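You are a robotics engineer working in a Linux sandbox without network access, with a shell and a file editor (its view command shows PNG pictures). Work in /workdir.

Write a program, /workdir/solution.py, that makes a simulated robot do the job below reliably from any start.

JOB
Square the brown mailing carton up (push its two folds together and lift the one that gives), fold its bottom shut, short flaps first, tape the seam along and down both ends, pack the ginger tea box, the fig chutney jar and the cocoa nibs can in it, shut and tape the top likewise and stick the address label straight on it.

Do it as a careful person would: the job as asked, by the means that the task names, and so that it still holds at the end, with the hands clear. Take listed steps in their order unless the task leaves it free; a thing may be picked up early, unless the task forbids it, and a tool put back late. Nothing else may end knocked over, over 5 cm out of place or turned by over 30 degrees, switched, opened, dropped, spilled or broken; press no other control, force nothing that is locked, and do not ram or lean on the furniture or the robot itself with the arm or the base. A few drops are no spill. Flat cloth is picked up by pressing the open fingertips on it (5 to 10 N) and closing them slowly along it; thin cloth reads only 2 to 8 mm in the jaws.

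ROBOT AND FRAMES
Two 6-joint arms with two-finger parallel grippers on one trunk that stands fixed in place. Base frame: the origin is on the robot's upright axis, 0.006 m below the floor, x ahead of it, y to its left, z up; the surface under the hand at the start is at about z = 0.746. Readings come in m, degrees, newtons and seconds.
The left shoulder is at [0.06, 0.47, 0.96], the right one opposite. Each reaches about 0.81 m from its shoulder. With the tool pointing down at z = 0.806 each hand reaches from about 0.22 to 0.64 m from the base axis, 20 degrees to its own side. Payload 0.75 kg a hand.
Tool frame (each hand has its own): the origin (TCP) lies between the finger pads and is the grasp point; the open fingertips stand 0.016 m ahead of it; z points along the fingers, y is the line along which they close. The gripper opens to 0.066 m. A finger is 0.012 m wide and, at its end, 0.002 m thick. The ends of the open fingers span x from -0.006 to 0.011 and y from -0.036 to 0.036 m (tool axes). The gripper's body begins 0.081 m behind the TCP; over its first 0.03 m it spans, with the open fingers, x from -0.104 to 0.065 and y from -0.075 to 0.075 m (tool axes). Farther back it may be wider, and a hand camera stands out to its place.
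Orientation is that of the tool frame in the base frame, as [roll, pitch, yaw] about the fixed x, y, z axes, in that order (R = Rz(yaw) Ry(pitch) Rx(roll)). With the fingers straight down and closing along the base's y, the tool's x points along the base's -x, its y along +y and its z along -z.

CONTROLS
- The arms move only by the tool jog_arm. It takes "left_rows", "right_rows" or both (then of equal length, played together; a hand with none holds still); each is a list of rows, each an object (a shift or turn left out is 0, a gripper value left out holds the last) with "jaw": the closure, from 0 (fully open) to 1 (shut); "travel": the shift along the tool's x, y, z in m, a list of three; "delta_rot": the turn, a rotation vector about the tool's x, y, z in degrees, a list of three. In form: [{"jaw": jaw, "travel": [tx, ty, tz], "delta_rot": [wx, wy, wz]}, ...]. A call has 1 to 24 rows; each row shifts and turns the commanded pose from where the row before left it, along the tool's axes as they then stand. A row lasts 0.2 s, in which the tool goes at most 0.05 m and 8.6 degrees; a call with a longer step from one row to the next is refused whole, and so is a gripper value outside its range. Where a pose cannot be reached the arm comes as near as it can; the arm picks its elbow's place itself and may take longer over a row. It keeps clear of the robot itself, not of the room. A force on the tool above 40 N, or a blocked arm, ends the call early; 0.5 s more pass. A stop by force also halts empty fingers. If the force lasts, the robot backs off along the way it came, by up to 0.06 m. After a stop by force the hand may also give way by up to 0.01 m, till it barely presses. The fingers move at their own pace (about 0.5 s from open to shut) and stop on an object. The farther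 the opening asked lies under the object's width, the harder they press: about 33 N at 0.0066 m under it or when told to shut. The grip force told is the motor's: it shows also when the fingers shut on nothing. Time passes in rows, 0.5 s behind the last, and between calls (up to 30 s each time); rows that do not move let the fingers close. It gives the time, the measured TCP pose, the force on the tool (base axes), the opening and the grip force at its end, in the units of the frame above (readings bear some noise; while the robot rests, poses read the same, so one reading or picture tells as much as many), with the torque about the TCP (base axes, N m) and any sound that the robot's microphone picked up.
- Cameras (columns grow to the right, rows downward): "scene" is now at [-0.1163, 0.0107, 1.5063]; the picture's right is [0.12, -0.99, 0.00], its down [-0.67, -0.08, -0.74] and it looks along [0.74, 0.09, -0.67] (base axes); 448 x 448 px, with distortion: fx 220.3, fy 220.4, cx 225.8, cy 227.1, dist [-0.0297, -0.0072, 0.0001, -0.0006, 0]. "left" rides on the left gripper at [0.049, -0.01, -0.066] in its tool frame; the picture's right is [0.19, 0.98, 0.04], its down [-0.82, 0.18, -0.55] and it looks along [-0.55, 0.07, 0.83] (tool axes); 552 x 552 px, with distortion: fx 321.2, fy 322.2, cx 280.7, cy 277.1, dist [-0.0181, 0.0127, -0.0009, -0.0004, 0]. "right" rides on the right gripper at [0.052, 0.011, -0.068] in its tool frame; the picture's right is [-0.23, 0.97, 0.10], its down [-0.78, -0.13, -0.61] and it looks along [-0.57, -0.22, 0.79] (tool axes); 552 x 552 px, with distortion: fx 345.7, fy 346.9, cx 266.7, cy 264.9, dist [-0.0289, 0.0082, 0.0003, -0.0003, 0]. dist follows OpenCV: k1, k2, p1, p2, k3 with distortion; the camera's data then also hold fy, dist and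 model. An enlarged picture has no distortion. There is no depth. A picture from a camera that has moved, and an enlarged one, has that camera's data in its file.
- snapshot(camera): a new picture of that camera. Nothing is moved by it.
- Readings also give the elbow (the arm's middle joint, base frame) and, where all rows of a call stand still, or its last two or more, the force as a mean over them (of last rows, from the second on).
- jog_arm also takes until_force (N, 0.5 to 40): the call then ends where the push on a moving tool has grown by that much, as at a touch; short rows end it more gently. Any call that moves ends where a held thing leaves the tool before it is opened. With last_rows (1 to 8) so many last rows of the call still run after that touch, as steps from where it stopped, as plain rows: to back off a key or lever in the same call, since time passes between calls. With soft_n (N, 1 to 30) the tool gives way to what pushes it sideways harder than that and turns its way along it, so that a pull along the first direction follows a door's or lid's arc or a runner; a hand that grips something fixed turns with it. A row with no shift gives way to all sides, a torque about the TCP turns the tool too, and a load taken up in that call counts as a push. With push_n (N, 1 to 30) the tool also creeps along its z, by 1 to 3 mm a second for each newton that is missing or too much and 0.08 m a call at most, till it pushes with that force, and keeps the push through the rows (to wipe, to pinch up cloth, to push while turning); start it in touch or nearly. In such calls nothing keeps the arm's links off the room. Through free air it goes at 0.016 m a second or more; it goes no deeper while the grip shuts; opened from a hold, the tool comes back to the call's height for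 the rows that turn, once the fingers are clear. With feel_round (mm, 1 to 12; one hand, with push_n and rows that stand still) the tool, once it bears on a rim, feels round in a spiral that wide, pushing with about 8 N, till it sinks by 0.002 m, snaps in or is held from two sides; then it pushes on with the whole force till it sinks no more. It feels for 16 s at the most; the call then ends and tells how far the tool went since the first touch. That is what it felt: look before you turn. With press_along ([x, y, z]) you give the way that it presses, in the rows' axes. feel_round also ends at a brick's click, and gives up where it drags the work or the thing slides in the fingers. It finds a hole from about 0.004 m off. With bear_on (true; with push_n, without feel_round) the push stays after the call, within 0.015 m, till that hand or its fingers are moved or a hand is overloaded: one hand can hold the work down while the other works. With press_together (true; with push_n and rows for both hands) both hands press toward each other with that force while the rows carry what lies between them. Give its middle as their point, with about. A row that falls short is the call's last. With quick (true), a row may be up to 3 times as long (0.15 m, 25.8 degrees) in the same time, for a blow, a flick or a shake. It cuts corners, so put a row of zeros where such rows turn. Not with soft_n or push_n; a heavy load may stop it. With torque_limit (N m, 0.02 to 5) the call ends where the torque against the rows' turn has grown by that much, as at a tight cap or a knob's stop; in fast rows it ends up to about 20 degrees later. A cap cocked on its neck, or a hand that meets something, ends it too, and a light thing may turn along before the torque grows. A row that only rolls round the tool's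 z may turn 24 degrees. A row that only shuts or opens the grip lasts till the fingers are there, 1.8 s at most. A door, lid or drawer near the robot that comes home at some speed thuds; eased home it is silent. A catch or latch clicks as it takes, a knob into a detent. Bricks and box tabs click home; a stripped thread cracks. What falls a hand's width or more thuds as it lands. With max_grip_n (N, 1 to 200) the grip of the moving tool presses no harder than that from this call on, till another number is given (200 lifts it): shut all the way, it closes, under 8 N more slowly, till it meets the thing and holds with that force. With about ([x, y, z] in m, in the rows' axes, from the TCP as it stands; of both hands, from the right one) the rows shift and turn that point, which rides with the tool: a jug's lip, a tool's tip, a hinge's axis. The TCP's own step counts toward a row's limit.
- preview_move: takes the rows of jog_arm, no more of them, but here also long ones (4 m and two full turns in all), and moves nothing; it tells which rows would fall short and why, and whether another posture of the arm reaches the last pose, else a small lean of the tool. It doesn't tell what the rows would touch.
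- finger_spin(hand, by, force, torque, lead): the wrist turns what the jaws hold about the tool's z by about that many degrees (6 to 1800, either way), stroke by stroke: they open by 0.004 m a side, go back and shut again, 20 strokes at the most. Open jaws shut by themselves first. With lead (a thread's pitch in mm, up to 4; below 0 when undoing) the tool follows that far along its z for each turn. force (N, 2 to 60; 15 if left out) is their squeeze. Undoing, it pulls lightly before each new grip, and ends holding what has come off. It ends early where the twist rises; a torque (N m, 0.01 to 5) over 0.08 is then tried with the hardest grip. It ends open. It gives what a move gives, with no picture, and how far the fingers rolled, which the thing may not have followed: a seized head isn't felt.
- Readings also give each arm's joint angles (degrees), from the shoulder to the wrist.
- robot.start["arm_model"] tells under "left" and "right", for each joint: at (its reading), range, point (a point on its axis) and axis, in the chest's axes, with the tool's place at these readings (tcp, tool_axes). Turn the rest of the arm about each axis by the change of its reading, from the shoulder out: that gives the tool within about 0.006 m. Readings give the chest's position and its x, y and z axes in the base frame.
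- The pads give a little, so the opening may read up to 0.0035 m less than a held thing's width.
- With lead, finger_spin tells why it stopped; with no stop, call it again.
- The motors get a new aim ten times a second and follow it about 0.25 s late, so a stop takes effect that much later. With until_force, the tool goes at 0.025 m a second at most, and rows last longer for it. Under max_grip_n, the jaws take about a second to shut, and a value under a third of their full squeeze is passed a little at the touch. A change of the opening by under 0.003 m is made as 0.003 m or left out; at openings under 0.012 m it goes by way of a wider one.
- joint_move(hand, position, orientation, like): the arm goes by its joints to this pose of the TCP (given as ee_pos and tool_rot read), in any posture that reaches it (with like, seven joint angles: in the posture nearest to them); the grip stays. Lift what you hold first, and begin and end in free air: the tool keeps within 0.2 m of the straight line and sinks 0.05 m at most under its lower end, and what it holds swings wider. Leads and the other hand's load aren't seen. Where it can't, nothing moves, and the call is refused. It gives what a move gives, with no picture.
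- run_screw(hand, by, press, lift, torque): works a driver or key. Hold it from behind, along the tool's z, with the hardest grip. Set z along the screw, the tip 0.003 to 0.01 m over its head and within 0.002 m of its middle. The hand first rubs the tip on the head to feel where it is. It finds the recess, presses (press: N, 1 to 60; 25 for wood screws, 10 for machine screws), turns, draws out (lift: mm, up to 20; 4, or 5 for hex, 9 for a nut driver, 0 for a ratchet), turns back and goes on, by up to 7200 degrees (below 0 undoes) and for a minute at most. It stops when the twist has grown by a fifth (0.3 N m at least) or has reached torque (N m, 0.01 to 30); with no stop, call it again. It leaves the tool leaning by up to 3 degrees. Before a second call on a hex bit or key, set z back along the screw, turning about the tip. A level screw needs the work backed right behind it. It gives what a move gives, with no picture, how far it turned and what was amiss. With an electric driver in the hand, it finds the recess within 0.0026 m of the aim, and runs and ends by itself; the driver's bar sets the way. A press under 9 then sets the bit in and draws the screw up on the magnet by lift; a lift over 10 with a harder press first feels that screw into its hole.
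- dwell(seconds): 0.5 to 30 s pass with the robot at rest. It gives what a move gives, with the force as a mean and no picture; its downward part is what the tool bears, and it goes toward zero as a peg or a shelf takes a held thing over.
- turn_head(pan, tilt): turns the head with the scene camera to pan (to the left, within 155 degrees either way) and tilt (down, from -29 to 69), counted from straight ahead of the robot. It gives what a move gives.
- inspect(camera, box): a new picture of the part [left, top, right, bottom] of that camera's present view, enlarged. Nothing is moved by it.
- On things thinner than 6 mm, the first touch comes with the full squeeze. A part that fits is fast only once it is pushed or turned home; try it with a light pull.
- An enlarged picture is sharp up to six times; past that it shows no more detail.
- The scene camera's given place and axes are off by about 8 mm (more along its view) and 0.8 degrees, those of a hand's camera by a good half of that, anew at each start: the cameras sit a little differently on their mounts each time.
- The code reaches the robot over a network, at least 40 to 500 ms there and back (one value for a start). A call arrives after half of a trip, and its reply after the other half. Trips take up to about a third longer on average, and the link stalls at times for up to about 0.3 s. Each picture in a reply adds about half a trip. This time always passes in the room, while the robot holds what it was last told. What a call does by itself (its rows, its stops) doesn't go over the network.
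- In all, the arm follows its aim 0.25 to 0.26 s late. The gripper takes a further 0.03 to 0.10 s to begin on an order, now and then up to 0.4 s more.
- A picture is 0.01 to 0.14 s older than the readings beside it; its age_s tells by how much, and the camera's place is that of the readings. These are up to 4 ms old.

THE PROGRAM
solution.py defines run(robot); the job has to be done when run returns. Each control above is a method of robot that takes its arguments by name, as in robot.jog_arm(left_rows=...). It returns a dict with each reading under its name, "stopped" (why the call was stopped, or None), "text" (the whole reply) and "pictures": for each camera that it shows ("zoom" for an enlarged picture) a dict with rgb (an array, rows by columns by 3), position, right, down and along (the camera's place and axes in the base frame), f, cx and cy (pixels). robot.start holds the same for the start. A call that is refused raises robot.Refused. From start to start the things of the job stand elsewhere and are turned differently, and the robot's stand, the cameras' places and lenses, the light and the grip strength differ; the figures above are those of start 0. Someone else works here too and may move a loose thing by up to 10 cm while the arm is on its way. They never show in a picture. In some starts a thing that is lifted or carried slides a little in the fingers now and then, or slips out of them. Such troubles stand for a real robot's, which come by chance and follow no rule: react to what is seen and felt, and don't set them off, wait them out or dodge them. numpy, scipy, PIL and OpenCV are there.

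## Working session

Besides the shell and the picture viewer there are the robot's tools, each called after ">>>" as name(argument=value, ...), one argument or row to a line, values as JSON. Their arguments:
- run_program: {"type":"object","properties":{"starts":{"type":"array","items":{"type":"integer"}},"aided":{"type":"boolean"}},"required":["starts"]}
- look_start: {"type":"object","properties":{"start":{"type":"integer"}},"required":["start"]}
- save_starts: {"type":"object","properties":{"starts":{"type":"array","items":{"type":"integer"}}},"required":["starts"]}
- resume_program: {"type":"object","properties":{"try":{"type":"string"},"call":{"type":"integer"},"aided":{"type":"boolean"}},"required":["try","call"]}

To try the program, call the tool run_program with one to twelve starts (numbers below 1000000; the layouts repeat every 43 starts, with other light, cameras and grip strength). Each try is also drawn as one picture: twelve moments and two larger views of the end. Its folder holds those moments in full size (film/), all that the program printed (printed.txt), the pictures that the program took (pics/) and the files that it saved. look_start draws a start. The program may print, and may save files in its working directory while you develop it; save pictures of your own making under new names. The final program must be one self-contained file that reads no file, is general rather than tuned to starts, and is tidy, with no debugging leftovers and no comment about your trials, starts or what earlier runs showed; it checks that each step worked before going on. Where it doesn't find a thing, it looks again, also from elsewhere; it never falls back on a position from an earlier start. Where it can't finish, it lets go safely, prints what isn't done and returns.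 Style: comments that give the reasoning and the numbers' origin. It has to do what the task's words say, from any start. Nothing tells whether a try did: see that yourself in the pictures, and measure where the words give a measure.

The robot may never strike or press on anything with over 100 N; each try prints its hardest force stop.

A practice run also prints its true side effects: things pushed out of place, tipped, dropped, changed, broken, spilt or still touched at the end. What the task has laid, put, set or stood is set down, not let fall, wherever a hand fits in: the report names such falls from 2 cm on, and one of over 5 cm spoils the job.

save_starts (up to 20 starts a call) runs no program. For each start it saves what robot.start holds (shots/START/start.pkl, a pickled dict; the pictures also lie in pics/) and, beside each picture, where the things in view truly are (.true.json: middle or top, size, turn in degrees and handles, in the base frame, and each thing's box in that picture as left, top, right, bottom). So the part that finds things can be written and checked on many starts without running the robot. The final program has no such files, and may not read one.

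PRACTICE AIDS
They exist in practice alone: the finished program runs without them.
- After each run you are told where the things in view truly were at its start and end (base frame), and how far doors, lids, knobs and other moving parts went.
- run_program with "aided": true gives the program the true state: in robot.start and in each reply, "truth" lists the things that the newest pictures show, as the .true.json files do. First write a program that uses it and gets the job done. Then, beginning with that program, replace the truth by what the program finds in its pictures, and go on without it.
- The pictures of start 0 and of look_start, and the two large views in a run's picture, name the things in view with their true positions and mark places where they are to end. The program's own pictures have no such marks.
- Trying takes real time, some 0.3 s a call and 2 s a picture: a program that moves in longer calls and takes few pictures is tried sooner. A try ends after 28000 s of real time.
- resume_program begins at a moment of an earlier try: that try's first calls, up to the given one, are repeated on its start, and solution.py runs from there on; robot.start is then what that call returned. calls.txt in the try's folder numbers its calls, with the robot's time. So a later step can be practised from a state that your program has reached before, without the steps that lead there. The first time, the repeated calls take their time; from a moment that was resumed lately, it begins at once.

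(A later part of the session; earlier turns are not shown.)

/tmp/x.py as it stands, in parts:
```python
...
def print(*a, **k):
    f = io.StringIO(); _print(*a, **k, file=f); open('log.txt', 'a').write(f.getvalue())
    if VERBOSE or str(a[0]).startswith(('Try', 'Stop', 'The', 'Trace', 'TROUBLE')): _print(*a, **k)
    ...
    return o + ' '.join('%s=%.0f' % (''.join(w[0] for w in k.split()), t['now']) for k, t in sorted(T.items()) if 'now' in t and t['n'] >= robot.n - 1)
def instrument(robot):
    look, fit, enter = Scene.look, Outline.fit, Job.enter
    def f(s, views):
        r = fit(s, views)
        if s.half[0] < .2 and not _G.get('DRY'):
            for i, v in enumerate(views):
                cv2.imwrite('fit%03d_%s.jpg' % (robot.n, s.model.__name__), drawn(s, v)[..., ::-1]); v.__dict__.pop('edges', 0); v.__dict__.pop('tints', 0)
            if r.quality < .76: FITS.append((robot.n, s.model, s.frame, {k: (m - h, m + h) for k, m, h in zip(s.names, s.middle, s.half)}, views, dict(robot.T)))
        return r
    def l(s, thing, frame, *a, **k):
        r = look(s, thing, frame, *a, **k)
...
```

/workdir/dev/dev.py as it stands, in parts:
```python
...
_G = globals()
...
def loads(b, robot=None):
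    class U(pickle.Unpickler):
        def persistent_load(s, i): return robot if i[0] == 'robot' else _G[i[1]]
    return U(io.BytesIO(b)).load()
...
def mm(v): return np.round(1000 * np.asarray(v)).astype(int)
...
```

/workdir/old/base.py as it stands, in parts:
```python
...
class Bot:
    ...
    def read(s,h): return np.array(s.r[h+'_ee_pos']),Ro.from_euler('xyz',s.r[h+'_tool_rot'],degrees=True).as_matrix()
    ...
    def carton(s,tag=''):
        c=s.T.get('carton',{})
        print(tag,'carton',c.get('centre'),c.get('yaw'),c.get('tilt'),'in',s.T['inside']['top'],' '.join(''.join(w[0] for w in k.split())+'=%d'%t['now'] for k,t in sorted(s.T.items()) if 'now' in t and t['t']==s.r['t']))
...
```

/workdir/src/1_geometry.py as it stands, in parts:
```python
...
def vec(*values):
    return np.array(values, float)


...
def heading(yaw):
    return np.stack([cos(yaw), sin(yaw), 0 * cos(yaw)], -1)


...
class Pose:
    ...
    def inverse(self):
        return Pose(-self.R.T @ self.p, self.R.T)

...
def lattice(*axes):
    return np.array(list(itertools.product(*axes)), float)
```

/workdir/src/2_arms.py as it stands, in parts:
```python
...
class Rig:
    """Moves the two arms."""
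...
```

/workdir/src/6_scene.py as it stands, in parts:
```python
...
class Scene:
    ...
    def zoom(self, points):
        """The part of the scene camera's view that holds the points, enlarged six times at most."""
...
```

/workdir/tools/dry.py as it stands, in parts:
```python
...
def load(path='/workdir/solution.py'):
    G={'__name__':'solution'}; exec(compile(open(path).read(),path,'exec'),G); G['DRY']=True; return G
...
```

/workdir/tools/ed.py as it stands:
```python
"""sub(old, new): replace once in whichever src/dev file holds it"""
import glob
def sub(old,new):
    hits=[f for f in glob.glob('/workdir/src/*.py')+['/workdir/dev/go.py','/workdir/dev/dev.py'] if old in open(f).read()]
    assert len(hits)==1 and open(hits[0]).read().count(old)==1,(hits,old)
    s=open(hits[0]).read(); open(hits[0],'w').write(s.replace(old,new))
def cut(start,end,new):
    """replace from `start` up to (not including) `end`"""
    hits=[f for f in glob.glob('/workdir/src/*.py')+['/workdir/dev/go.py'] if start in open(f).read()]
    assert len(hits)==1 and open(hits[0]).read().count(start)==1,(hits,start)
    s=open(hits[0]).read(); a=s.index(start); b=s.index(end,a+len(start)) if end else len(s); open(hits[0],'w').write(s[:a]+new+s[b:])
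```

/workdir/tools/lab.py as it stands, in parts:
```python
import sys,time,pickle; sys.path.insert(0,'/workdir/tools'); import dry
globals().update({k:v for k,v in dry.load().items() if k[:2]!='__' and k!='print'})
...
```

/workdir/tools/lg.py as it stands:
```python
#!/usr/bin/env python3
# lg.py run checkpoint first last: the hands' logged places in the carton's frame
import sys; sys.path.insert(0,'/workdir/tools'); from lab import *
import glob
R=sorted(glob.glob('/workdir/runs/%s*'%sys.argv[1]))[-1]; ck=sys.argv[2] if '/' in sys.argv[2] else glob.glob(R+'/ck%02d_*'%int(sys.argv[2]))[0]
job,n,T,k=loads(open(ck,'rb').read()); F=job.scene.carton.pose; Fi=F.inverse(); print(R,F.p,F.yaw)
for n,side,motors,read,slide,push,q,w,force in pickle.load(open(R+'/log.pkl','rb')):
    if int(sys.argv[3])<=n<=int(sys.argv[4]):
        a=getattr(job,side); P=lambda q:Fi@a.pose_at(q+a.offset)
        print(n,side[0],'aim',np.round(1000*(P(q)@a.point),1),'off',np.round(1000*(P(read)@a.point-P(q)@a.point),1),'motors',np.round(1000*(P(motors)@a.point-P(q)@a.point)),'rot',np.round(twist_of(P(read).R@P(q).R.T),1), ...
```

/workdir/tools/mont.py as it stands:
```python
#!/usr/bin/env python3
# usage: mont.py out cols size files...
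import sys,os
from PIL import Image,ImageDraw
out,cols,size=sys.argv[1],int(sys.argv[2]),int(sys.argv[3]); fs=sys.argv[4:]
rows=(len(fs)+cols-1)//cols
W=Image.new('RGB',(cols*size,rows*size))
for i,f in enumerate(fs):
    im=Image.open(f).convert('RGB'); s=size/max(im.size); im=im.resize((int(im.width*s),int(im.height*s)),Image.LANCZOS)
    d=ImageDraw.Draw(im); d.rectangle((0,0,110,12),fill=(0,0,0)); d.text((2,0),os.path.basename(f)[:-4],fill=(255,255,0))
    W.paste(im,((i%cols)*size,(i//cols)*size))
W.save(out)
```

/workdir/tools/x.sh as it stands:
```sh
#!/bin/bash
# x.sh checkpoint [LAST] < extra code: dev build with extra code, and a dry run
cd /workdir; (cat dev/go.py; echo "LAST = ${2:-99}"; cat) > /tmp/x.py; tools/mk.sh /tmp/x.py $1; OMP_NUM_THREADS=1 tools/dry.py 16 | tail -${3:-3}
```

```bash
cd /workdir && tools/lg.py 077_start2 1 119 122 | cut -c1-200;  tools/lg.py 077_start3 1 132 142 | cut -c1-200; tools/lg.py 077_start1 1 101 104 | cut -c1-200; for s in 0 1 2 3 4 5 6 7; do python3 - <<E
import sys,glob; sys.path.insert(0,'tools'); from lab import *
job,n,T,k=loads(open(glob.glob('runs/077_start$s/ck01*')[0],'rb').read())
print($s, round(job.scene.table,4), T['carton']['centre'][2]-.00175, T['carton'].get('foot_top_z'))
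E
done
```

```text
/workdir/runs/077_start2 [ 0.3116 -0.2901  0.7463] -89.04053448868846
119 r aim [ 75.1   6.  102. ] off [-5.9  3.8  4.5] motors [-1.  3.  7.] rot [ 0.6  1.2 -0.3] push [0. 0. 0.] felt [ 4.5 -9.   2.1]
121 r aim [75.1  6.  12. ] off [-3.7  0.8  1.8] motors [ 1. -4. -3.] rot [ 0.3  1.  -0.1] push [ 0.  0. -6.] felt [ 0.5 -1.3 -4.9]
122 r aim [ -0.4  45.1 102. ] off [-5.4  3.5  6.8] motors [-4.  7. 15.] rot [1.  1.1 0. ] push [0. 0. 0.] felt [0.5 0.2 7.3]
/workdir/runs/077_start3 [ 0.4047 -0.1272  0.7455] -84.16586239054259
133 r aim [170.   6. 102.] off [-2.3  3.7  6.7] motors [-4.  4.  4.] rot [1.  1.1 0.3] push [0. 0. 0.] felt [-4.3  9.9 -0.1]
135 l aim [-74.8   0.   10.1] off [-2.7 -4.  -0.9] motors [ -5.  -4. -10.] rot [-1.2  0.  -0. ] push [ 0.  0. -6.] felt [  6.7   3.  -20.8]
135 r aim [170.   6.  12.] off [-4.2  0.   2.2] motors [ 1. -4. -5.] rot [0.  1.1 0. ] push [ 0.  0. -6.] felt [ 0.4 -1.2 -4. ]
136 l aim [-77.4 -22.2 100.1] off [-0.2 -2.4 -8.1] motors [ 8.  3. 37.] rot [-0.9  0.3  0. ] push [0. 0. 0.] felt [0.7 1.3 5.2]
136 r aim [166.7 -41.2 102. ] off [-6.2  3.4  5. ] motors [-5.  7. 16.] rot [0.6 1.5 0.3] push [0. 0. 0.] felt [0.4 0.3 8.6]
138 l aim [-76.8 -21.2 100.1] off [-0.8 -0.7 -7.9] motors [ 6.  2. 31.] rot [-0.7 -0.   0.2] push [0. 0. 0.] felt [-19.  -11.4   2.1]
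139 r aim [167.8 -12.4 102. ] off [-4.6  4.3  6.4] motors [-1.  5.  4.] rot [ 1.   1.5 -0.2] push [0. 0. 0.] felt [-4.8 10.7  0.4]
141 l aim [-76.8 -21.2  10.1] off [-1.8 -2.4  0.1] motors [-5. -4. -9.] rot [-1.1  0.   0.2] push [ 0.  0. -6.] felt [ 18.7   8.5 -19.6]
141 r aim [167.8 -12.4  12. ] off [-3.3 -1.1  1.9] motors [ 3. -3. -4.] rot [-0.3  1.1  0.3] push [ 0.  0. -6.] felt [-1.2  4.2 -4. ]
142 l aim [-78.  -27.6 100.1] off [-1.6 -0.9 -9.1] motors [ 7.  5. 36.] rot [-0.9  0.3  0.3] push [0. 0. 0.] felt [0.4 1.1 5.6]
142 r aim [166.1 -46.6 102. ] off [-6.5  4.1  6.5] motors [-5.  7. 15.] rot [0.8 1.4 0.1] push [0. 0. 0.] felt [ 1.1 -0.8  7.1]
/workdir/runs/077_start1 [ 0.408  -0.2688  0.7415] -89.9278638461558
101 r aim [ 75.1   6.  102. ] off [1.  0.7 1.3] motors [-2.  4. 13.] rot [ 0.   0.  -0.1] push [0. 0. 0.] felt [  3.9 -10.9   2. ]
103 r aim [75.1  6.  12. ] off [ 0.9 -2.6 -0.2] motors [ 0. -4. -4.] rot [-0.2 -0.1  0. ] push [ 0.  0. -6.] felt [ -0.1   4.5 -16.9]
104 r aim [ -3.5  -6.  102. ] off [ 0.9  0.6 -1. ] motors [-5.  7. 18.] rot [-0.1 -0.3  0.5] push [0. 0. 0.] felt [-2.   1.2  7.6]
0 0.7529 0.74525 [0.746, 0.749]
1 0.7415 0.74225 [0.742, 0.746]
2 0.7463 0.74725 [0.747, 0.75]
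3 0.7455 0.74425 [0.744, 0.748]
4 0.7482 0.74425 [0.744, 0.747]
5 0.7382 0.73825 [0.739, 0.742]
6 0.7464 0.74125 [0.741, 0.745]
7 0.7448 0.74625 [0.747, 0.75]
```

```bash
cd /workdir && cat dev/dev.py | cut -c1-220; python3 - <<E
import pickle
for s,a,b in ((2,93,96),(3,104,107),(4,81,84),(4,96,98),(0,111,116)):
    for n,side,motors,read,slide,push,q,w,force in pickle.load(open('runs/077_start%d/log.pkl'%s,'rb')):
        if a<=n<=b: print(s,n,side,w,force)
E
```

```text
# ======================================================================== development only
import pickle, time, io, base64, sys, types
np.set_printoptions(precision=4, suppress=True, linewidth=170)
_G = globals()
class _P(pickle.Pickler):
    def persistent_id(s, o):
        if isinstance(o, Spy): return ('robot',)
        if isinstance(o, (type, types.FunctionType)) and _G.get(o.__name__) is o and o.__module__ == Pose.__module__: return ('g', o.__name__)
def dumps(o):
    f = io.BytesIO(); _P(f, 4).dump(o); return f.getvalue()
def loads(b, robot=None):
    class U(pickle.Unpickler):
        def persistent_load(s, i): return robot if i[0] == 'robot' else _G[i[1]]
    return U(io.BytesIO(b)).load()
class Spy:
    """counts calls, keeps the truth"""
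    def __init__(s, robot, n=0):
        s._r, s.n, s.start, s.Refused, s.T, s.t, s.last = robot, n, robot.start, robot.Refused, {}, 0, robot.start
        s.see(robot.start)
    def see(s, r):
        s.t = r.get('t', s.t)
        if 'left_ee_pos' in r: s.last = r
        for t in r.get('truth') or []: s.T[t['name'].replace('brown mailing ', '').replace('carton ', '')] = dict(t, n=s.n)
        for l in r['text'].split('\n'):
            if 'reach' in l or l and not l.startswith(('left', 'right', 'chest', 'head', 't:', 'taken', 'stops so')) and 'times; it has' not in l: print('   TXT', s.n, l[:160])
        return r
    def __getattr__(s, k):
        if k.startswith('__'): raise AttributeError(k)
        def f(**kw):
            s.n += 1
            return s.see(getattr(s._r, k)(**kw))
        return f
LOG = []
_play = Rig.play
def _logged_play(s, paths, *a, **k):
    try: return _play(s, paths, *a, **k)
    finally:
        for arm in paths: LOG.append((s.robot.n, arm.side, arm.motors, arm.read, arm.slide, arm.push, arm.q - arm.offset, arm.weight, s.robot.last.get(arm.side + '_force')))
Rig.play = _logged_play
def drawn(o, view):
    im = view.rgb.copy(); m = view.hidden > 0; im[m] = im[m] * .75 + np.uint8([0, 0, 50]); px = view.project(o.corners(o.best, view.camera.p)[1])[0]
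    for _, closed, a, b in o.lines:
        p = px[a:b + 1]; d = np.diff(p, axis=0)
        if not closed or (p[:-1, 1] * d[:, 0] - p[:-1, 0] * d[:, 1]).sum() > 0: cv2.polylines(im, [np.int32(np.clip(p, -2000, 2000) * 16)], False, (0, 255, 0), 1, cv2.LINE_AA, 4)
    return im
def truth_of(T, name):
    """true (place, yaw, sizes) of a thing as the models count them"""
    if name == 'carton':
        y = T['inside']['yaw']; return T['back wall']['centre'] - heading(y) * .1503, y, None
    if name == 'tape gun': t = T['red tape gun']; return t['centre'], t['yaw'], None
    if name == 'label feeder': t = T['address label']; return t['centre'] + .026 * heading(t['yaw'] + 90), t['yaw'], None
    if name == 'leaflet': t = T['leaflet']; return t['centre'] - heading(t['yaw'] + 90) * .092, t['yaw'] + 90, None
    t = T[name]; return t['centre'], t['yaw'], t['size']
SHOTS = []
def shot(job, name, centre, half=.16, models=()):
    """a scene zoom with models [(pose, lines)] drawn on it"""
    v = job.scene.zoom(centre + half * .7 * lattice(*[(-1, 1)] * 3)); im = v.rgb.copy()
    for pose, lines in models:
        for _, l in lines: cv2.polylines(im, [np.int32(np.clip(v.project(pose @ np.array(l, float)), -2000, 2000) * 16)], False, (0, 255, 0), 1, cv2.LINE_AA, 4)
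    cv2.imwrite('s%03d_%s.jpg' % (job.rig.robot.n, name), im[..., ::-1])
    SHOTS.append((job.rig.robot.n, name, v, job.left.pose, job.right.pose, dict(job.rig.robot.T))); open('shots.pkl', 'wb').write(dumps(SHOTS)); return v
def hshot(job, arm, name, target, directions, dist=.22, half=.09):
    """a hand camera's enlarged picture of a point, from one of the (yaw, tilt) directions"""
    ways = [[Pose(target - dist * (tool(y, t + 33) @ Z) - tool(y, t) @ vec(.05, 0, -.067), tool(y, t))] for y, t in directions] + [[Pose(target - dist * (tool(y, t + 33) @ Z) - tool(y, t + 66, 180) @ vec(.05, 0, -.067), 
    if directions: job.enter(arm, ways)
    v = job.scene.hand_view(arm); c = v.project(target) * 520 / len(v.rgb) + 16; h = min(250, max(46, half * v.scale(target))); c = np.clip(c, h, 552 - h)
    im = job.rig.call('inspect', camera=arm.side, box=np.int32([*c - h, *c + h]).tolist())['pictures']['zoom']['rgb']; cv2.imwrite('s%03d_%s.jpg' % (job.rig.robot.n, name), im[..., ::-1])
def ck(job, k, name='x'): open('ck%02d%s_%d.pkl' % (k, name, job.rig.robot.n), 'wb').write(dumps((job, job.rig.robot.n, job.rig.robot.T, k)))
def mm(v): return np.round(1000 * np.asarray(v)).astype(int)
def gun_truth(job):
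    T = job.rig.robot.T; F = job.scene.carton.pose; G = job.right.pose @ job.grasp.inverse(); t = T['red tape gun']
    c = G.inverse() @ vec(*t['centre']); h = G.inverse() @ vec(*t['handles'][0]) - vec(-.094, -.018, 0); r = c + (c - h) * 1.5 * vec(0, 1, 1)
    return 'centre %s handle %s roller %s wall %s' % (mm(c), mm(h), mm(F.inverse() @ (G @ (ROLLER + r))), mm(F.inverse() @ vec(*T['left wall']['centre']))[:2])
2 94 right 0 [1.2, 1.6, 4.2]
2 95 right 0 [-0.1, -1.3, 3.4]
2 96 right 1 [4.6, 5.5, 0.0]
3 105 right 0 [0.4, 2.8, 3.9]
3 106 right 0 [-3.5, -3.9, 7.2]
3 107 right 1 [4.3, 8.9, 0.1]
4 82 left 0 [3.9, -4.1, 4.0]
4 83 left 0 [-7.8, 7.2, 3.9]
4 84 left 1 [8.9, -8.0, 0.2]
4 96 left 0 [4.7, -3.4, 2.7]
4 97 left 0 [-5.0, 5.1, 1.3]
4 98 left 0 [-6.0, 5.6, 1.3]
0 111 right 0 [-1.5, -1.7, 3.2]
0 112 right 0 [-5.7, -5.9, 2.7]
0 113 right 1 [15.5, 20.7, -2.9]
0 115 right 1 [10.2, -5.2, -5.4]
0 116 right 1 [-0.6, -2.3, 5.4]
```

```bash
cd /workdir && ls runs/077_start[0-7]/fit*jar* | tr '\n' ' '; grep -h -B3 -A4 "^TROUBLE.*\(left the tool\|did not close\)" runs/077_start[234]/log.txt | grep -v "^TROUBLE\|^Trying\|TXT" | cut -c1-150; tools/mont.py /tmp/m.jpg 3 400 runs/077_start2/fit062_jar.jpg runs/077_start2/fit093_jar.jpg runs/077_start4/fit081_jar.jpg
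```

```text
runs/077_start0/fit064_jar.jpg runs/077_start0/fit110_jar.jpg runs/077_start0/fit119_jar.jpg runs/077_start1/fit062_jar.jpg runs/077_start1/fit091_jar.jpg runs/077_start1/fit100_jar.jpg runs/077_start2/fit062_jar.jpg runs/077_start2/fit093_jar.jpg runs/077_start2/fit109_jar.jpg runs/077_start2/fit118_jar.jpg runs/077_start3/fit062_jar.jpg runs/077_start3/fit104_jar.jpg runs/077_start3/fit120_jar.jpg runs/077_start3/fit130_jar.jpg runs/077_start4/fit064_jar.jpg runs/077_start4/fit081_jar.jpg runs/077_start4/fit095_jar.jpg runs/077_start4/fit105_jar.jpg runs/077_start4/fit106_jar.jpg runs/077_start4/fit107_jar.jpg runs/077_start4/fit109_jar.jpg runs/077_start4/fit119_jar.jpg runs/077_start5/fit062_jar.jpg runs/077_start5/fit113_jar.jpg runs/077_start5/fit121_jar.jpg runs/077_start6/fit064_jar.jpg runs/077_start6/fit083_jar.jpg runs/077_start6/fit092_jar.jpg runs/077_start7/fit062_jar.jpg runs/077_start7/fit091_jar.jpg runs/077_start7/fit100_jar.jpg   89 look can(hand) q0.94 (0.519 -0.598 44) moved [-1  2] width=0.0617 height=0.0663 err [-4 -6] -0 [0.058, 0.058, 0.069]
  93 look jar(hand) q0.93 (0.354 -0.044 -90) moved [0 0] width=0.0523 height=0.0663 err [ 0 -6] 0 [0.052, 0.052, 0.066]
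  spot (0.342 -0.215 -83) 0.013 ['fig'] 0s
  109 look jar(hand) q0.92 (0.355 -0.042 -90) moved [1 2] width=0.0517 height=0.068 err [ 0 -5] 0 [0.052, 0.052, 0.066]
  118 look jar(hand) q0.90 (0.529 -0.213 29) moved [9 7] width=0.0511 height=0.0668 err [-1 -7] 0 [0.052, 0.052, 0.066]
--
  100 look tea_box(hand) q0.88 (0.261 0.306 76) moved [1 6] length=0.092 width=0.048 height=0.0554 err [-2  3] -1 [0.09, 0.048, 0.058]
  104 look jar(hand) q0.90 (0.385 0.102 -90) moved [0 1] width=0.0528 height=0.0679 err [-5  0] 0 [0.052, 0.052, 0.066]
  spot (0.375 -0.127 -90) 0.013 ['fig'] 1s
  120 look jar(hand) q0.88 (0.387 0.105 -90) moved [2 3] width=0.053 height=0.0665 err [-5  0] -0 [0.052, 0.052, 0.066]
  123 enter right 0.009 #1 [ -52.  -18.  147. -143.  -60.   64.] ['bring', 'put_down']
--
  78 look tea_box(hand) q0.79 (0.618 -0.599 -13) moved [-2  1] length=0.0755 width=0.0422 height=0.0572 err [ 2 -8] -0 [0.09, 0.045, 0.061]
  81 look jar(hand) q0.92 (0.464 0.042 -90) moved [1 1] width=0.0521 height=0.0664 err [-1  0] 0 [0.052, 0.052, 0.066]
  spot (0.433 -0.125 -76) 0.013 ['fig'] 1s
  95 look jar(hand) q0.92 (0.463 0.036 -90) moved [-1 -6] width=0.0524 height=0.066 err [-1  0] 0 [0.052, 0.052, 0.066]
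  spot (0.433 -0.125 -76) 0.013 ['fig'] 1s
  105 look jar(hand) q0.16 (0.443 0.053 -90) moved [-20  17] width=0.05 height=0.064 err [61 70] 0 [0.052, 0.052, 0.066]
  106 look jar q0.90 (0.381 -0.017 -90) moved [-83 -53] width=0.0525 height=0.0657 err [-1  0] 0 [0.052, 0.052, 0.066]
```

View /tmp/m.jpg

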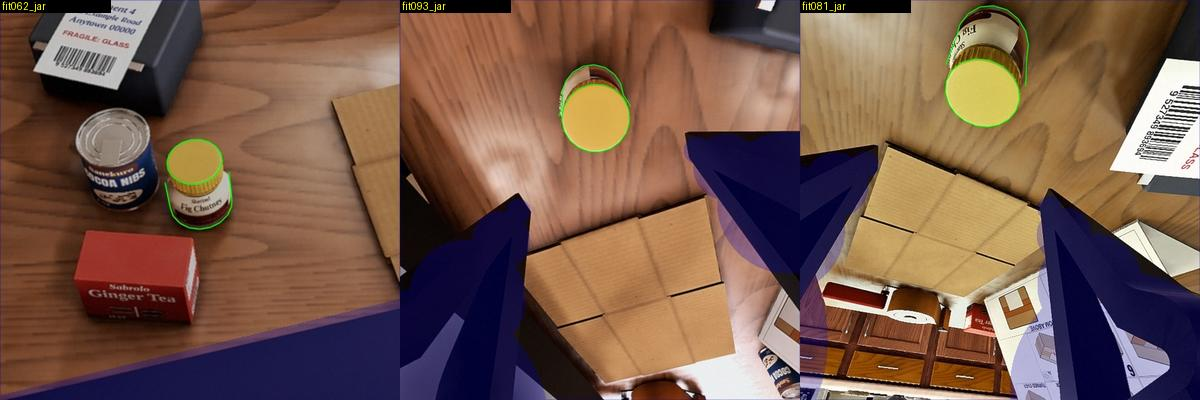

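```bash
cd /workdir && ls study tools; grep -l -i "pack" study/* | head; for s in 1 7 5; do echo "-- $s"; sed -n '/^== 1/,/^TROUBLE.*lay_strip/p' runs/077_start$s/log.txt | sed -n '/lying_carton/,$p' | grep -v "TXT.*heard" | cut -c1-175; done
```

```text
study:
design.py
held.py
lagfit.py
lagfit2.py
layouts.pkl
map.py
maps.py
packopt.py
plan.py
plan2.py
spots.py

tools:
dry.py
dryall.sh
ed.py
lab.py
last.sh
lg.py
mk.sh
mont.py
plans.py
x.sh
study/maps.py
study/spots.py
-- 1
  129 look lying_carton q0.81 (0.387 -0.215 -78) moved [-1  0] skew=89.6
        true tilt 0 yaw -79.0 mid [ 0.383 -0.224  0.821] bbf=0 btf=0 bw=91 fbf=0 ftf=0 lbf=-0 ltf=0 lw=89 rbf=-0 rtf=-0 rw=89
== 2 stand it up n=129 t=338
  137 look standing_carton q0.84 (0.329 -0.228 -81) moved [-6  2] skew=90.7 left=-0.701 right=-1.81 near=-0.181 far=-2.09
        true tilt 90 yaw -82.0 mid [ 0.328 -0.236  0.869] bbf=0 btf=0 bw=91 fbf=0 lbf=-0 ltf=0 lw=89 rbf=0 rtf=-0 rw=89
== 3 fold the bottom shut n=137 t=359
  151 look standing_carton q0.48 (0.310 -0.236 -89) moved [-19  -8] skew=97.8 near=90 far=45.7
        true tilt 90 yaw -85.0 mid [ 0.284 -0.234  0.869] bbf=44 btf=1 bw=90 fbf=51 ftf=2 lbf=87 ltf=0 lw=90 rbf=87 rw=90
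  152 look standing_carton q0.80 (0.288 -0.227 -85) moved [-41   1] skew=91.3 near=47.8 far=37.7
        true tilt 90 yaw -85.0 mid [ 0.284 -0.234  0.869] bbf=44 btf=1 bw=90 fbf=51 ftf=2 lbf=87 ltf=0 lw=90 rbf=87 rw=90
  153 look standing_carton q0.87 (0.287 -0.227 -85) moved [-2  0] skew=91.3 near=51.4 far=36.2
        true tilt 90 yaw -85.0 mid [ 0.284 -0.234  0.869] bbf=44 btf=1 bw=90 fbf=51 ftf=2 lbf=87 ltf=0 lw=90 rbf=87 rw=90
== 4 tape the bottom n=153 t=403
  153 enter right 0.011 #1 [-34.  -7. 138.  -2.  34.   5.] ['take_gun', 'hover']
  155 look tape_gun(hand) q0.84 (0.358 -0.658 -38) moved [-4  1]  err [6 9] 1 
  162 gauge: roller moved [  7   0 -10] lean 39 | true centre [-2  3  8] handle [-1  5  5] roller [188  58 182] wall [-106   -3]
  164 enter right -0.010 #0 [  53.  -40.  121.  -47.   72. -135.] ['tape', 'lay_strip']
TROUBLE n=164 tape lay_strip enter: the right hand has no room or no reach for its way
-- 7
  126 look lying_carton q0.80 (0.365 -0.215 -90) moved [-3 -4] skew=89.3
        true tilt 0 yaw -90.0 mid [ 0.366 -0.22   0.825] bbf=0 btf=0 bw=90 fbf=0 ftf=0 lbf=-0 ltf=-0 lw=90 rbf=-0 rtf=0 rw=90
== 2 stand it up n=126 t=380
  134 look standing_carton q0.86 (0.345 -0.214 -74) moved [-5  1] skew=87.7 left=-0.763 right=-2.01 near=0.49 far=-3.11
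        true tilt 90 yaw -74.0 mid [ 0.349 -0.218  0.873] bbf=0 btf=0 bw=94 fbf=0 lbf=-0 ltf=-0 lw=86 rbf=0 rtf=0 rw=86
== 3 fold the bottom shut n=134 t=406
  148 look standing_carton q0.83 (0.334 -0.214 -76) moved [-10   0] skew=90.4 near=52.5 far=43.7
        true tilt 90 yaw -75.0 mid [ 0.336 -0.216  0.873] bbf=45 btf=1 bw=91 fbf=52 ftf=2 lbf=88 ltf=-0 lw=89 rbf=87 rtf=0 rw=89
== 4 tape the bottom n=148 t=455
  148 enter right 0.006 #4 [-40.   1. 130. 167. -66. 151.] ['take_gun', 'hover']
  152 look tape_gun(hand) q0.79 (0.240 -0.635 -6) moved [1 0]  err [-3  2] 0 
TROUBLE n=154 tape take_gun trace: the right arm cannot reach along its way
Trying again, as the right arm cannot reach along its way.
  157 enter right 0.012 #4 [-45. -12. 129.  -0.  63. -39.] ['let_go', 'put_down']
  166 enter right 0.007 #4 [-40.   1. 130. -13.  66. -28.] ['take_gun', 'hover']
  168 look tape_gun(hand) q0.76 (0.248 -0.638 -7) moved [ 8 -3]  err [-4  2] -1 
  176 gauge: roller moved [ 14   0 -19] lean 41 | true centre [-1  1 -1] handle [-1  2 -5] roller [189  -3 176] wall [-109    1]
  178 enter right -0.006 #0 [  36.  -30.  113.  -32.   56. -157.] ['tape', 'lay_strip']
TROUBLE n=178 tape lay_strip enter: the right hand has no room or no reach for its way
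-- 5
  140 look lying_carton q0.83 (0.348 -0.266 -82) moved [-10  -7] skew=89.9
        true tilt 0 yaw -82.0 mid [ 0.347 -0.266  0.817] bbf=0 btf=0 bw=90 fbf=0 ftf=0 lbf=-0 ltf=-0 lw=90 rbf=-0 rtf=-0 rw=90
== 2 stand it up n=140 t=389
  149 look standing_carton q0.76 (0.335 -0.224 -79) moved [0 6] skew=82 left=-0.122 right=-3.95 near=-0.869 far=-0.152
        true tilt 90 yaw -78.0 mid [ 0.334 -0.222  0.865] bbf=0 btf=0 bw=102 fbf=0 lbf=-0 ltf=-0 lw=78 rbf=-0 rtf=-0 rw=78
== 3 fold the bottom shut n=149 t=417
  163 look standing_carton q0.59 (0.315 -0.217 -75) moved [-20   7] skew=90.2 near=89.8 far=90
        true tilt 90 yaw -76.0 mid [ 0.299 -0.214  0.865] bbf=23 btf=1 bw=91 fbf=50 ftf=1 lbf=88 ltf=-0 lw=89 rbf=86 rw=89
  164 look standing_carton q0.78 (0.300 -0.215 -76) moved [-35   8] skew=90.5 near=49.7 far=20.1
        true tilt 90 yaw -76.0 mid [ 0.299 -0.214  0.865] bbf=23 btf=1 bw=91 fbf=50 ftf=1 lbf=88 ltf=-0 lw=89 rbf=86 rw=89
  165 look standing_carton q0.82 (0.299 -0.215 -76) moved [-1  0] skew=90.5 near=52.3 far=22.3
        true tilt 90 yaw -76.0 mid [ 0.299 -0.214  0.865] bbf=23 btf=1 bw=91 fbf=50 ftf=1 lbf=88 ltf=-0 lw=89 rbf=86 rw=89
== 4 tape the bottom n=165 t=464
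  167 look tape_gun(hand) q0.61 (0.386 -0.775 -66) moved [-1  2]  err [-3  1] 0 
  168 look tape_gun q0.50 (0.399 -0.780 -62) moved [12 -4]  err [10 -4] 4 
  169 look tape_gun q0.50 (0.398 -0.780 -62) moved [-1  0]  err [ 9 -4] 4 
  172 look tape_gun q0.81 (0.387 -0.776 -67) moved [0 0]  err [-2  0] -1 
  180 gauge: roller moved [-2  0 -5] lean 37 | true centre [ 2 -2 -3] handle [ 3  0 -5] roller [197  24 189] wall [-114    0]
  194 rolled [109   1 138] deeper None centre [ 2  2 -3] handle [ 4 -4 -3] roller [120   5 137] wall [-115   46]
TROUBLE n=194 tape lay_strip roll_tape: the tape does not stick
```

```bash
cd /workdir && tools/lg.py 077_start1 3 140 150 | cut -c1-150; tools/lg.py 077_start5 3 152 162 | cut -c1-150; ls runs/077_start1/film
```

```text
/workdir/runs/077_start1 [ 0.3291 -0.228   0.7415] -81.1657508025971
140 r aim [ 96.8  38.  271.9] off [ 0.5 -0.7  2.1] motors [-3.  2.  5.] rot [-0.1  0.2 -0.1] push [0. 0. 0.] felt [-3.1  9.6  4.9]
141 l aim [-92.5  20.  151.5] off [0.  2.2 8.1] motors [-0. -2. -2.] rot [-0.1 -0.9 -0. ] push [ 0.   0.  -1.8] felt [-5.4 -2.6 -8.1]
141 r aim [ 11.4  38.  176. ] off [2.  0.3 0.4] motors [-2. -1. -1.] rot [-0.1 -0.3 -0.1] push [-0.  -0.  -1.8] felt [-1.9 -3.2 -8.2]
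142 r aim [ -0.   38.  156.5] off [2.1 0.1 1.3] motors [-1. -1. -2.] rot [ 0.3 -0.2  0. ] push [ 0.   0.  -2.5] felt [ 0.1 -3.9 -9. ]
143 l aim [-106.1   20.   190.3] off [-1.5  2.1 -1.7] motors [-0.  2. 30.] rot [-0.   0.2 -0. ] push [0. 0. 0.] felt [-16.7  -6.5   3.4]
145 l aim [-50.  -27.1 181. ] off [-3.5  1.  -2.2] motors [-12.  -4. -34.] rot [-0.6  0.5 -0.2] push [ -0.   0. -12.] felt [-19.9  -5.2 -17. ]
146 r aim [ -0.   38.  156.5] off [ 0.1 -2.  -2.3] motors [-1. -1. -2.] rot [-0.2 -0.1 -0. ] push [ 0.   0.  -2.5] felt [ 1.4 -1.9 -3.9]
147 r aim [  0.   38.  267.5] off [-1.9 -3.1  0.4] motors [-2. -0. 19.] rot [-0.4  0.2  0. ] push [0. 0. 0.] felt [-0.6  1.2  6.6]
149 r aim [ -0.   27.1 180.3] off [ 0.3 -1.9  0. ] motors [-1. -1. -3.] rot [-0.5 -0.  -0.1] push [ 0. -0. -3.] felt [-0.4 -1.6 -9.9]
150 l aim [-130.   -55.5  278.9] off [-1.8  1.  -2.7] motors [-3.  1. 26.] rot [-0.2  0.1  0.3] push [0. 0. 0.] felt [-17.6  -4.   -1.6]
150 r aim [100.   55.2 328.8] off [ 1.9 -0.3  0.4] motors [ 1. -2. 16.] rot [ 0.2 -0.1  0. ] push [0. 0. 0.] felt [1.7 0.4 6.8]
/workdir/runs/077_start5 [ 0.3354 -0.2237  0.7382] -79.08243901865694
152 r aim [ 99.   38.  271.2] off [-0.1 -0.6  0.4] motors [-2.  5.  5.] rot [ 0.1 -0.2 -0.2] push [0. 0. 0.] felt [-2.9  9.5  3.1]
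153 l aim [-92.5  20.  151.5] off [-0.6  5.1  8.7] motors [-0. -2. -2.] rot [-0.1 -1.   0.8] push [ 0.  -0.  -1.8] felt [-3.  -3.9 -8.4]
153 r aim [ 11.4  38.  176. ] off [4.5 2.8 3.3] motors [-1. -0. -1.] rot [ 0.7 -0.8  0.4] push [-0.   0.  -1.8] felt [ -4.6  -0.6 -11.4]
154 r aim [ -0.   38.  156.5] off [1.5 3.6 5.8] motors [-0. -1. -2.] rot [ 1.2 -0.1  0.5] push [ 0.   0.  -2.5] felt [ -2.9  -3.2 -15.4]
155 l aim [-106.1   20.   190.3] off [-1.8 -0.7 -1.7] motors [-0.  2. 30.] rot [-0.2  0.4  0.1] push [0. 0. 0.] felt [-17.6  -5.7   3.6]
157 l aim [-50.  -27.2 181. ] off [-4.5 -1.8 -1.4] motors [-13.  -3. -35.] rot [-0.9  0.7  0.1] push [ -0.   0. -12.] felt [ -2.2  -1.5 -16.6]
158 r aim [ -0.   38.  156.5] off [ 0.3 -0.7 -3. ] motors [-0. -1. -2.] rot [-0.1 -0.3  0.3] push [ 0.   0.  -2.5] felt [ 0.7 -1.8 -5.3]
159 r aim [  0.   38.  267.5] off [0.  0.2 0.5] motors [-1.  1. 19.] rot [ 0.2 -0.3 -0.1] push [0. 0. 0.] felt [-0.6 -0.1  6.9]
161 r aim [  0.   27.2 180.3] off [-3.7 12.8 18.8] motors [-1. -1. -3.] rot [ 3.2  1.7 -1.5] push [ 0. -0. -3.] felt [  1.6 -15.2 -22.9]
162 l aim [-130.   -55.5  278.9] off [ 0.8 -0.   0.3] motors [-3.  1. 27.] rot [-0.2 -0.4  0.1] push [0. 0. 0.] felt [-17.3  -2.7  -1.1]
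162 r aim [100.   55.2 328.8] off [-0.3  0.5 -0.5] motors [ 2. -2. 17.] rot [-0.1 -0.2  0.3] push [0. 0. 0.] felt [0.9 0.8 6.4]
00_0s.png
01_25s.png
02_49s.png
03_76s.png
04_109s.png
05_148s.png
06_182s.png
07_233s.png
08_290s.png
09_364s.png
10_457s.png
11_565s.png
```

```bash
cd /workdir && cat >> dev/dev.py <<'E'
def watch(job, rows=8):
    """splits the moves and tells how the carton truly lies after each part"""
    call = Rig.call; F = job.scene.carton.pose; R = job.rig.robot
    def c(s, control, **k):
        if control != 'jog_arm': return call(s, control, **k)
        keys = [n for n in k if n.endswith('_rows')]
        for i in range(0, len(k[keys[0]]), rows):
            r = call(s, control, **{**k, **{n: k[n][i:i + rows] for n in keys}})
            if r['stopped']: break
            cv2.imwrite('w%03d.jpg' % (R.n + 1), job.scene.zoom(F @ lattice((-.16, .16), (-.1, .1), (.03, .25))).rgb[..., ::-1]); T = R.T
            mid = (vec(*T['carton']['centre']) + T['back wall']['centre']) / 2 if T['back wall']['n'] == R.n else vec(*T['carton']['centre']) + heading(T['carton']['yaw'] + 90) * .0765
            print(R.n, *['%s%s' % (a.side[0], mm(F.inverse() @ (a.pose @ a.point))) for a in job.rig.arms if a.side + '_rows' in keys], 'box', mm(F.inverse() @ mid)[:2], round(T['carton']['yaw'] - F.yaw), T['carton']['tilt'],
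                  ' '.join('%s=%.0f' % (''.join(w[0] for w in n.split()), t['now']) for n, t in sorted(T.items()) if 'now' in t and t['n'] == R.n and abs(t['now']) > 3 and n not in ('back wall', 'right wall')), ''.join(l[6:] for l in r['text'].splitlines() if 'heard' in l))
        return r
    Rig.call = c
E
python3 - <<'E'
import sys; sys.path.insert(0,'/workdir/tools')
from ed import *
sub("    instrument(robot)\n","    instrument(robot)\n    if 'before' in _G: before(job, robot)\n")
E
tools/x.sh runs/077_start1/ck03_137.pkl 3 <<'E'
def before(job, robot):
    if not _G.get('DRY'): watch(job, 6)
E
```

```text
  138 enter right 0.020 #0 [25. -0. 95. -0. 85. 16.] ['fold', 'enter_carton']
The end
== dry 16: 13 calls, 0 pics, sim 46 s, cpu 0 s
```

>>> resume_program(
  try="077_start1",
  call=137,
  aided=true,
)

```text
start 1: the program ran to its end; ended at 420 s after 73 calls; force stops 0; side effects: none; picture: runs/078_start1/film.png
truly, at the start (base frame, m): brown mailing carton middle [0.405, -0.277, 0.744], turned -91.0 degrees; ginger tea box middle [0.296, 0.013, 0.774], turned -72.0 degrees; brown mailing carton inside top [0.36, -0.277, 0.821], turned -91.0 degrees; fig chutney jar middle [0.393, -0.051, 0.775], turned -123.0 degrees; cocoa nibs can middle [0.431, 0.079, 0.78], turned -90.0 degrees; address label middle [0.521, -0.009, 0.817], turned -107.0 degrees; label feeder middle [0.546, -0.017, 0.78], turned -107.0 degrees; brown mailing carton back bottom flap middle [0.314, -0.426, 0.753], turned to 0.3 degrees (shut 90.0, open 0.0); brown mailing carton back wall middle [0.403, -0.427, 0.753], turned to 178.0 degrees (shut 90.0, open 0.0); brown mailing carton front bottom flap middle [0.316, -0.276, 0.744], turned to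 0.0 degrees (shut 90.0, open 0.0); brown mailing carton left bottom flap middle [0.32, -0.241, 0.751], turned to 0.0 degrees (shut 90.0, open 0.0); brown mailing carton left wall middle [0.405, -0.242, 0.751], turned to 2.0 degrees (shut 90.0, open 0.0); brown mailing carton back top flap middle [0.492, -0.428, 0.753], turned to 0.0 degrees (shut 90.0, open 0.0); brown mailing carton front top flap middle [0.494, -0.278, 0.744], turned to 0.0 degrees (shut 90.0, open 0.0); brown mailing carton left top flap middle [0.49, -0.243, 0.751], turned to 0.0 degrees (shut 90.0, open 0.0); red tape gun middle [0.358, -0.644, 0.771], turned -59.0 degrees
truly, at the end (base frame, m): brown mailing carton middle [0.209, -0.223, 0.869], turned -89.0 degrees; ginger tea box middle [0.342, 0.197, 0.774], turned 67.0 degrees; fig chutney jar middle [0.529, -0.613, 0.775], turned -45.0 degrees; cocoa nibs can middle [0.553, -0.175, 0.78], turned -88.0 degrees; address label middle [0.521, -0.009, 0.817], turned -107.0 degrees; brown mailing carton left bottom flap middle [0.284, -0.147, 0.917], turned to 87.4 degrees (shut 90.0, open 0.0); brown mailing carton front bottom flap middle [0.239, -0.222, 0.943], turned to 51.8 degrees (shut 90.0, open 0.0); brown mailing carton left wall middle [0.283, -0.109, 0.869], turned to 89.5 degrees (shut 90.0, open 0.0); brown mailing carton back bottom flap middle [0.336, -0.22, 0.947], turned to 44.1 degrees (shut 90.0, open 0.0); brown mailing carton right bottom flap middle [0.288, -0.295, 0.918], turned to 86.8 degrees (shut 90.0, open 0.0); brown mailing carton back wall middle [0.363, -0.22, 0.869], turned to 90.5 degrees (shut 90.0, open 0.0); brown mailing carton right wall middle [0.289, -0.333, 0.869], turned to 89.5 degrees (shut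 90.0, open 0.0); brown mailing carton left top flap middle [0.283, -0.11, 0.784], turned to 0.4 degrees (shut 90.0, open 0.0); brown mailing carton front top flap middle [0.21, -0.223, 0.78], turned to 1.5 degrees (shut 90.0, open 0.0); brown mailing carton right top flap middle [0.289, -0.333, 0.784], turned to 0.0 degrees (shut 90.0, open 0.0); label feeder middle [0.546, -0.017, 0.78], turned -107.0 degrees
truly, parts that move: brown mailing carton back bottom flap turns from 90 (shut) to 0 (open) degrees: 0.3 at the start, 0.3 to 87.1 on the way, 44.1 at the end; brown mailing carton back wall turns from 90 (shut) to 0 (open) degrees: 178 at the start, 45 to 178 on the way, 90.5 at the end; brown mailing carton front bottom flap turns from 90 (shut) to 0 (open) degrees: 0 at the start, 0 to 90.5 on the way, 51.8 at the end; brown mailing carton left bottom flap turns from 90 (shut) to 0 (open) degrees: 0 at the start, 0 to 93.6 on the way, 87.4 at the end; brown mailing carton left wall turns from 90 (shut) to 0 (open) degrees: 2 at the start, 2 to 135 on the way, 89.5 at the end; brown mailing carton back top flap turns from 90 (shut) to 0 (open) degrees: 0 at the start, -1.4 to 2.1 on the way, 1.3 at the end; brown mailing carton front top flap turns from 90 (shut) to 0 (open) degrees: 0 at the start, 0 to 6.8 on the way, 1.5 at the end; brown mailing carton left top flap turns from 90 (shut) to 0 (open) degrees: 0 at the start, 0 to 0.5 on the way, 0.4 at the end
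43 280] box [ 8 -2] -1 90 lw=89 
157 r[ 97  37 272] box [ 8 -2] -1 90 lw=89 
159 l[-134   20  197] r[ 75  36 232] box [ 5 -2] -1 90 lbf=4 lw=89 rbf=4 
161 l[-111   23  190] r[ 50  38 225] box [ 7 -1] 0 90 lbf=30 lw=89 rbf=31 
163 l[-96  23 176] r[ 23  39 203] box [ 7 -1] 0 90 lbf=55 lw=89 rbf=63 
165 l[-92  21 160] r[ 14  39 175] box [ 6 -1] 0 90 lbf=77 lw=89 rbf=89 
167 r[  1  38 164] box [ 4 -1] 1 90 lbf=87 lw=89 rbf=98 
169 r[  2  38 156] box [ 3 -1] 1 90 lbf=93 lw=89 rbf=104 
171 l[-107   21  189] box [ 3 -1] 1 90 lbf=94 lw=89 rbf=104 
173 l[-123   -9  256] box [ 3 -1] 1 90 lbf=94 lw=89 rbf=104 
175 l[ -54 -105  272] box [ 3 -1] 1 90 lbf=94 lw=89 rbf=104 
177 l[-52 -81 236] box [3 0] 1 90 fbf=14 lbf=93 lw=89 rbf=104 
179 l[-51 -49 222] box [3 1] 0 90 fbf=39 lbf=93 lw=90 rbf=104 
181 l[-51 -34 205] box [3 1] 0 90 fbf=60 lbf=93 lw=90 rbf=104 
183 l[-52 -27 179] box [3 1] 0 90 fbf=90 lbf=93 lw=90 rbf=104 
185 l[-54 -28 178] box [3 1] 0 90 fbf=90 lbf=93 lw=90 rbf=105 
187 r[ -1  37 153] box [3 1] 0 90 fbf=90 lbf=90 lw=90 rbf=90 
189 r[ -1  35 269] box [3 1] 0 90 fbf=90 lbf=90 lw=90 rbf=90 
191 r[  0 106 260] box [3 1] 0 90 fbf=90 lbf=90 lw=90 rbf=90 
193 r[ -1  77 233] box [ 3 -4] 0 90 bbf=10 fbf=90 ftf=4 lbf=90 lw=90 rbf=90 
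195 r[  0  46 229] box [ 4 -9] -1 90 bbf=34 fbf=90 ftf=7 lbf=90 lw=90 rbf=90 
197 r[ -1  28 205] box [ 4 -7] -1 90 bbf=63 fbf=90 ftf=6 lbf=90 lw=90 rbf=90 
199 r[ -1  25 181] box [ 3 -4] 0 90 bbf=87 fbf=90 ftf=3 lbf=90 lw=89 rbf=90 
201 l[-54 -31 183] r[ -1  24 191] box [ 3 -3] -1 91 bbf=79 fbf=88 lbf=90 lw=90 rbf=90 
203 l[-64 -44 226] r[ 13  50 240] box [ -6 -26] 1 104 bbf=45 fbf=57 lbf=88 lw=89 rbf=87 
205 l[-122  -53  270] r[ 88  55 316] box [-13 -42] -8 90 bbf=44 fbf=52 lbf=87 lw=90 rbf=87 
207 l[-133  -55  276] r[101  55 330] box [-13 -42] -8 90 bbf=44 fbf=52 lbf=87 lw=90 rbf=87 
  208 look standing_carton q0.56 (0.309 -0.216 -88) moved [-20  12] skew=89.9 near=16.1 far=48.9
        true tilt 90 yaw -89.0 mid [ 0.286 -0.222  0.869] bbf=44 btf=1 bw=90 fbf=52 ftf=2 lbf=87 ltf=0 lw=90 rbf=87 rw=90
  209 look standing_carton q0.82 (0.290 -0.214 -88) moved [-39  14] skew=91 near=47.2 far=38.1
        true tilt 90 yaw -89.0 mid [ 0.286 -0.222  0.869] bbf=44 btf=1 bw=90 fbf=52 ftf=2 lbf=87 ltf=0 lw=90 rbf=87 rw=90
  210 look standing_carton q0.85 (0.290 -0.214 -88) moved [-1  0] skew=90.7 near=48.3 far=37.8
        true tilt 90 yaw -89.0 mid [ 0.286 -0.222  0.869] bbf=44 btf=1 bw=90 fbf=52 ftf=2 lbf=87 ltf=0 lw=90 rbf=87 rw=90
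The end
```

```bash
cd /workdir && R=runs/078_start1; tools/mont.py /tmp/m.jpg 4 330 $R/w199.jpg $R/w201.jpg $R/w203.jpg $R/w205.jpg
```

```text
(no output)
```

View /tmp/m.jpg

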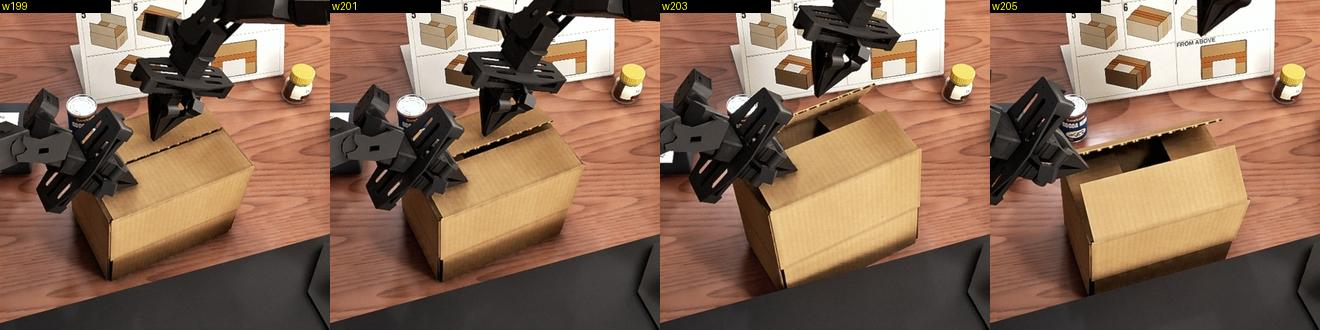

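```bash
cd /workdir && python3 - <<'E'
import cv2,numpy as np
ims=[cv2.imread('runs/078_start1/w%d.jpg'%n) for n in (183,201,203)]
print(ims[0].shape); s=ims[0].shape[0]/330
cv2.imwrite('/tmp/m.jpg',np.hstack([cv2.resize(im[int(100*s):int(230*s),int(50*s):int(180*s)],(420,420),interpolation=cv2.INTER_CUBIC) for im in ims]))
E
```

```text
(448, 448, 3)
```

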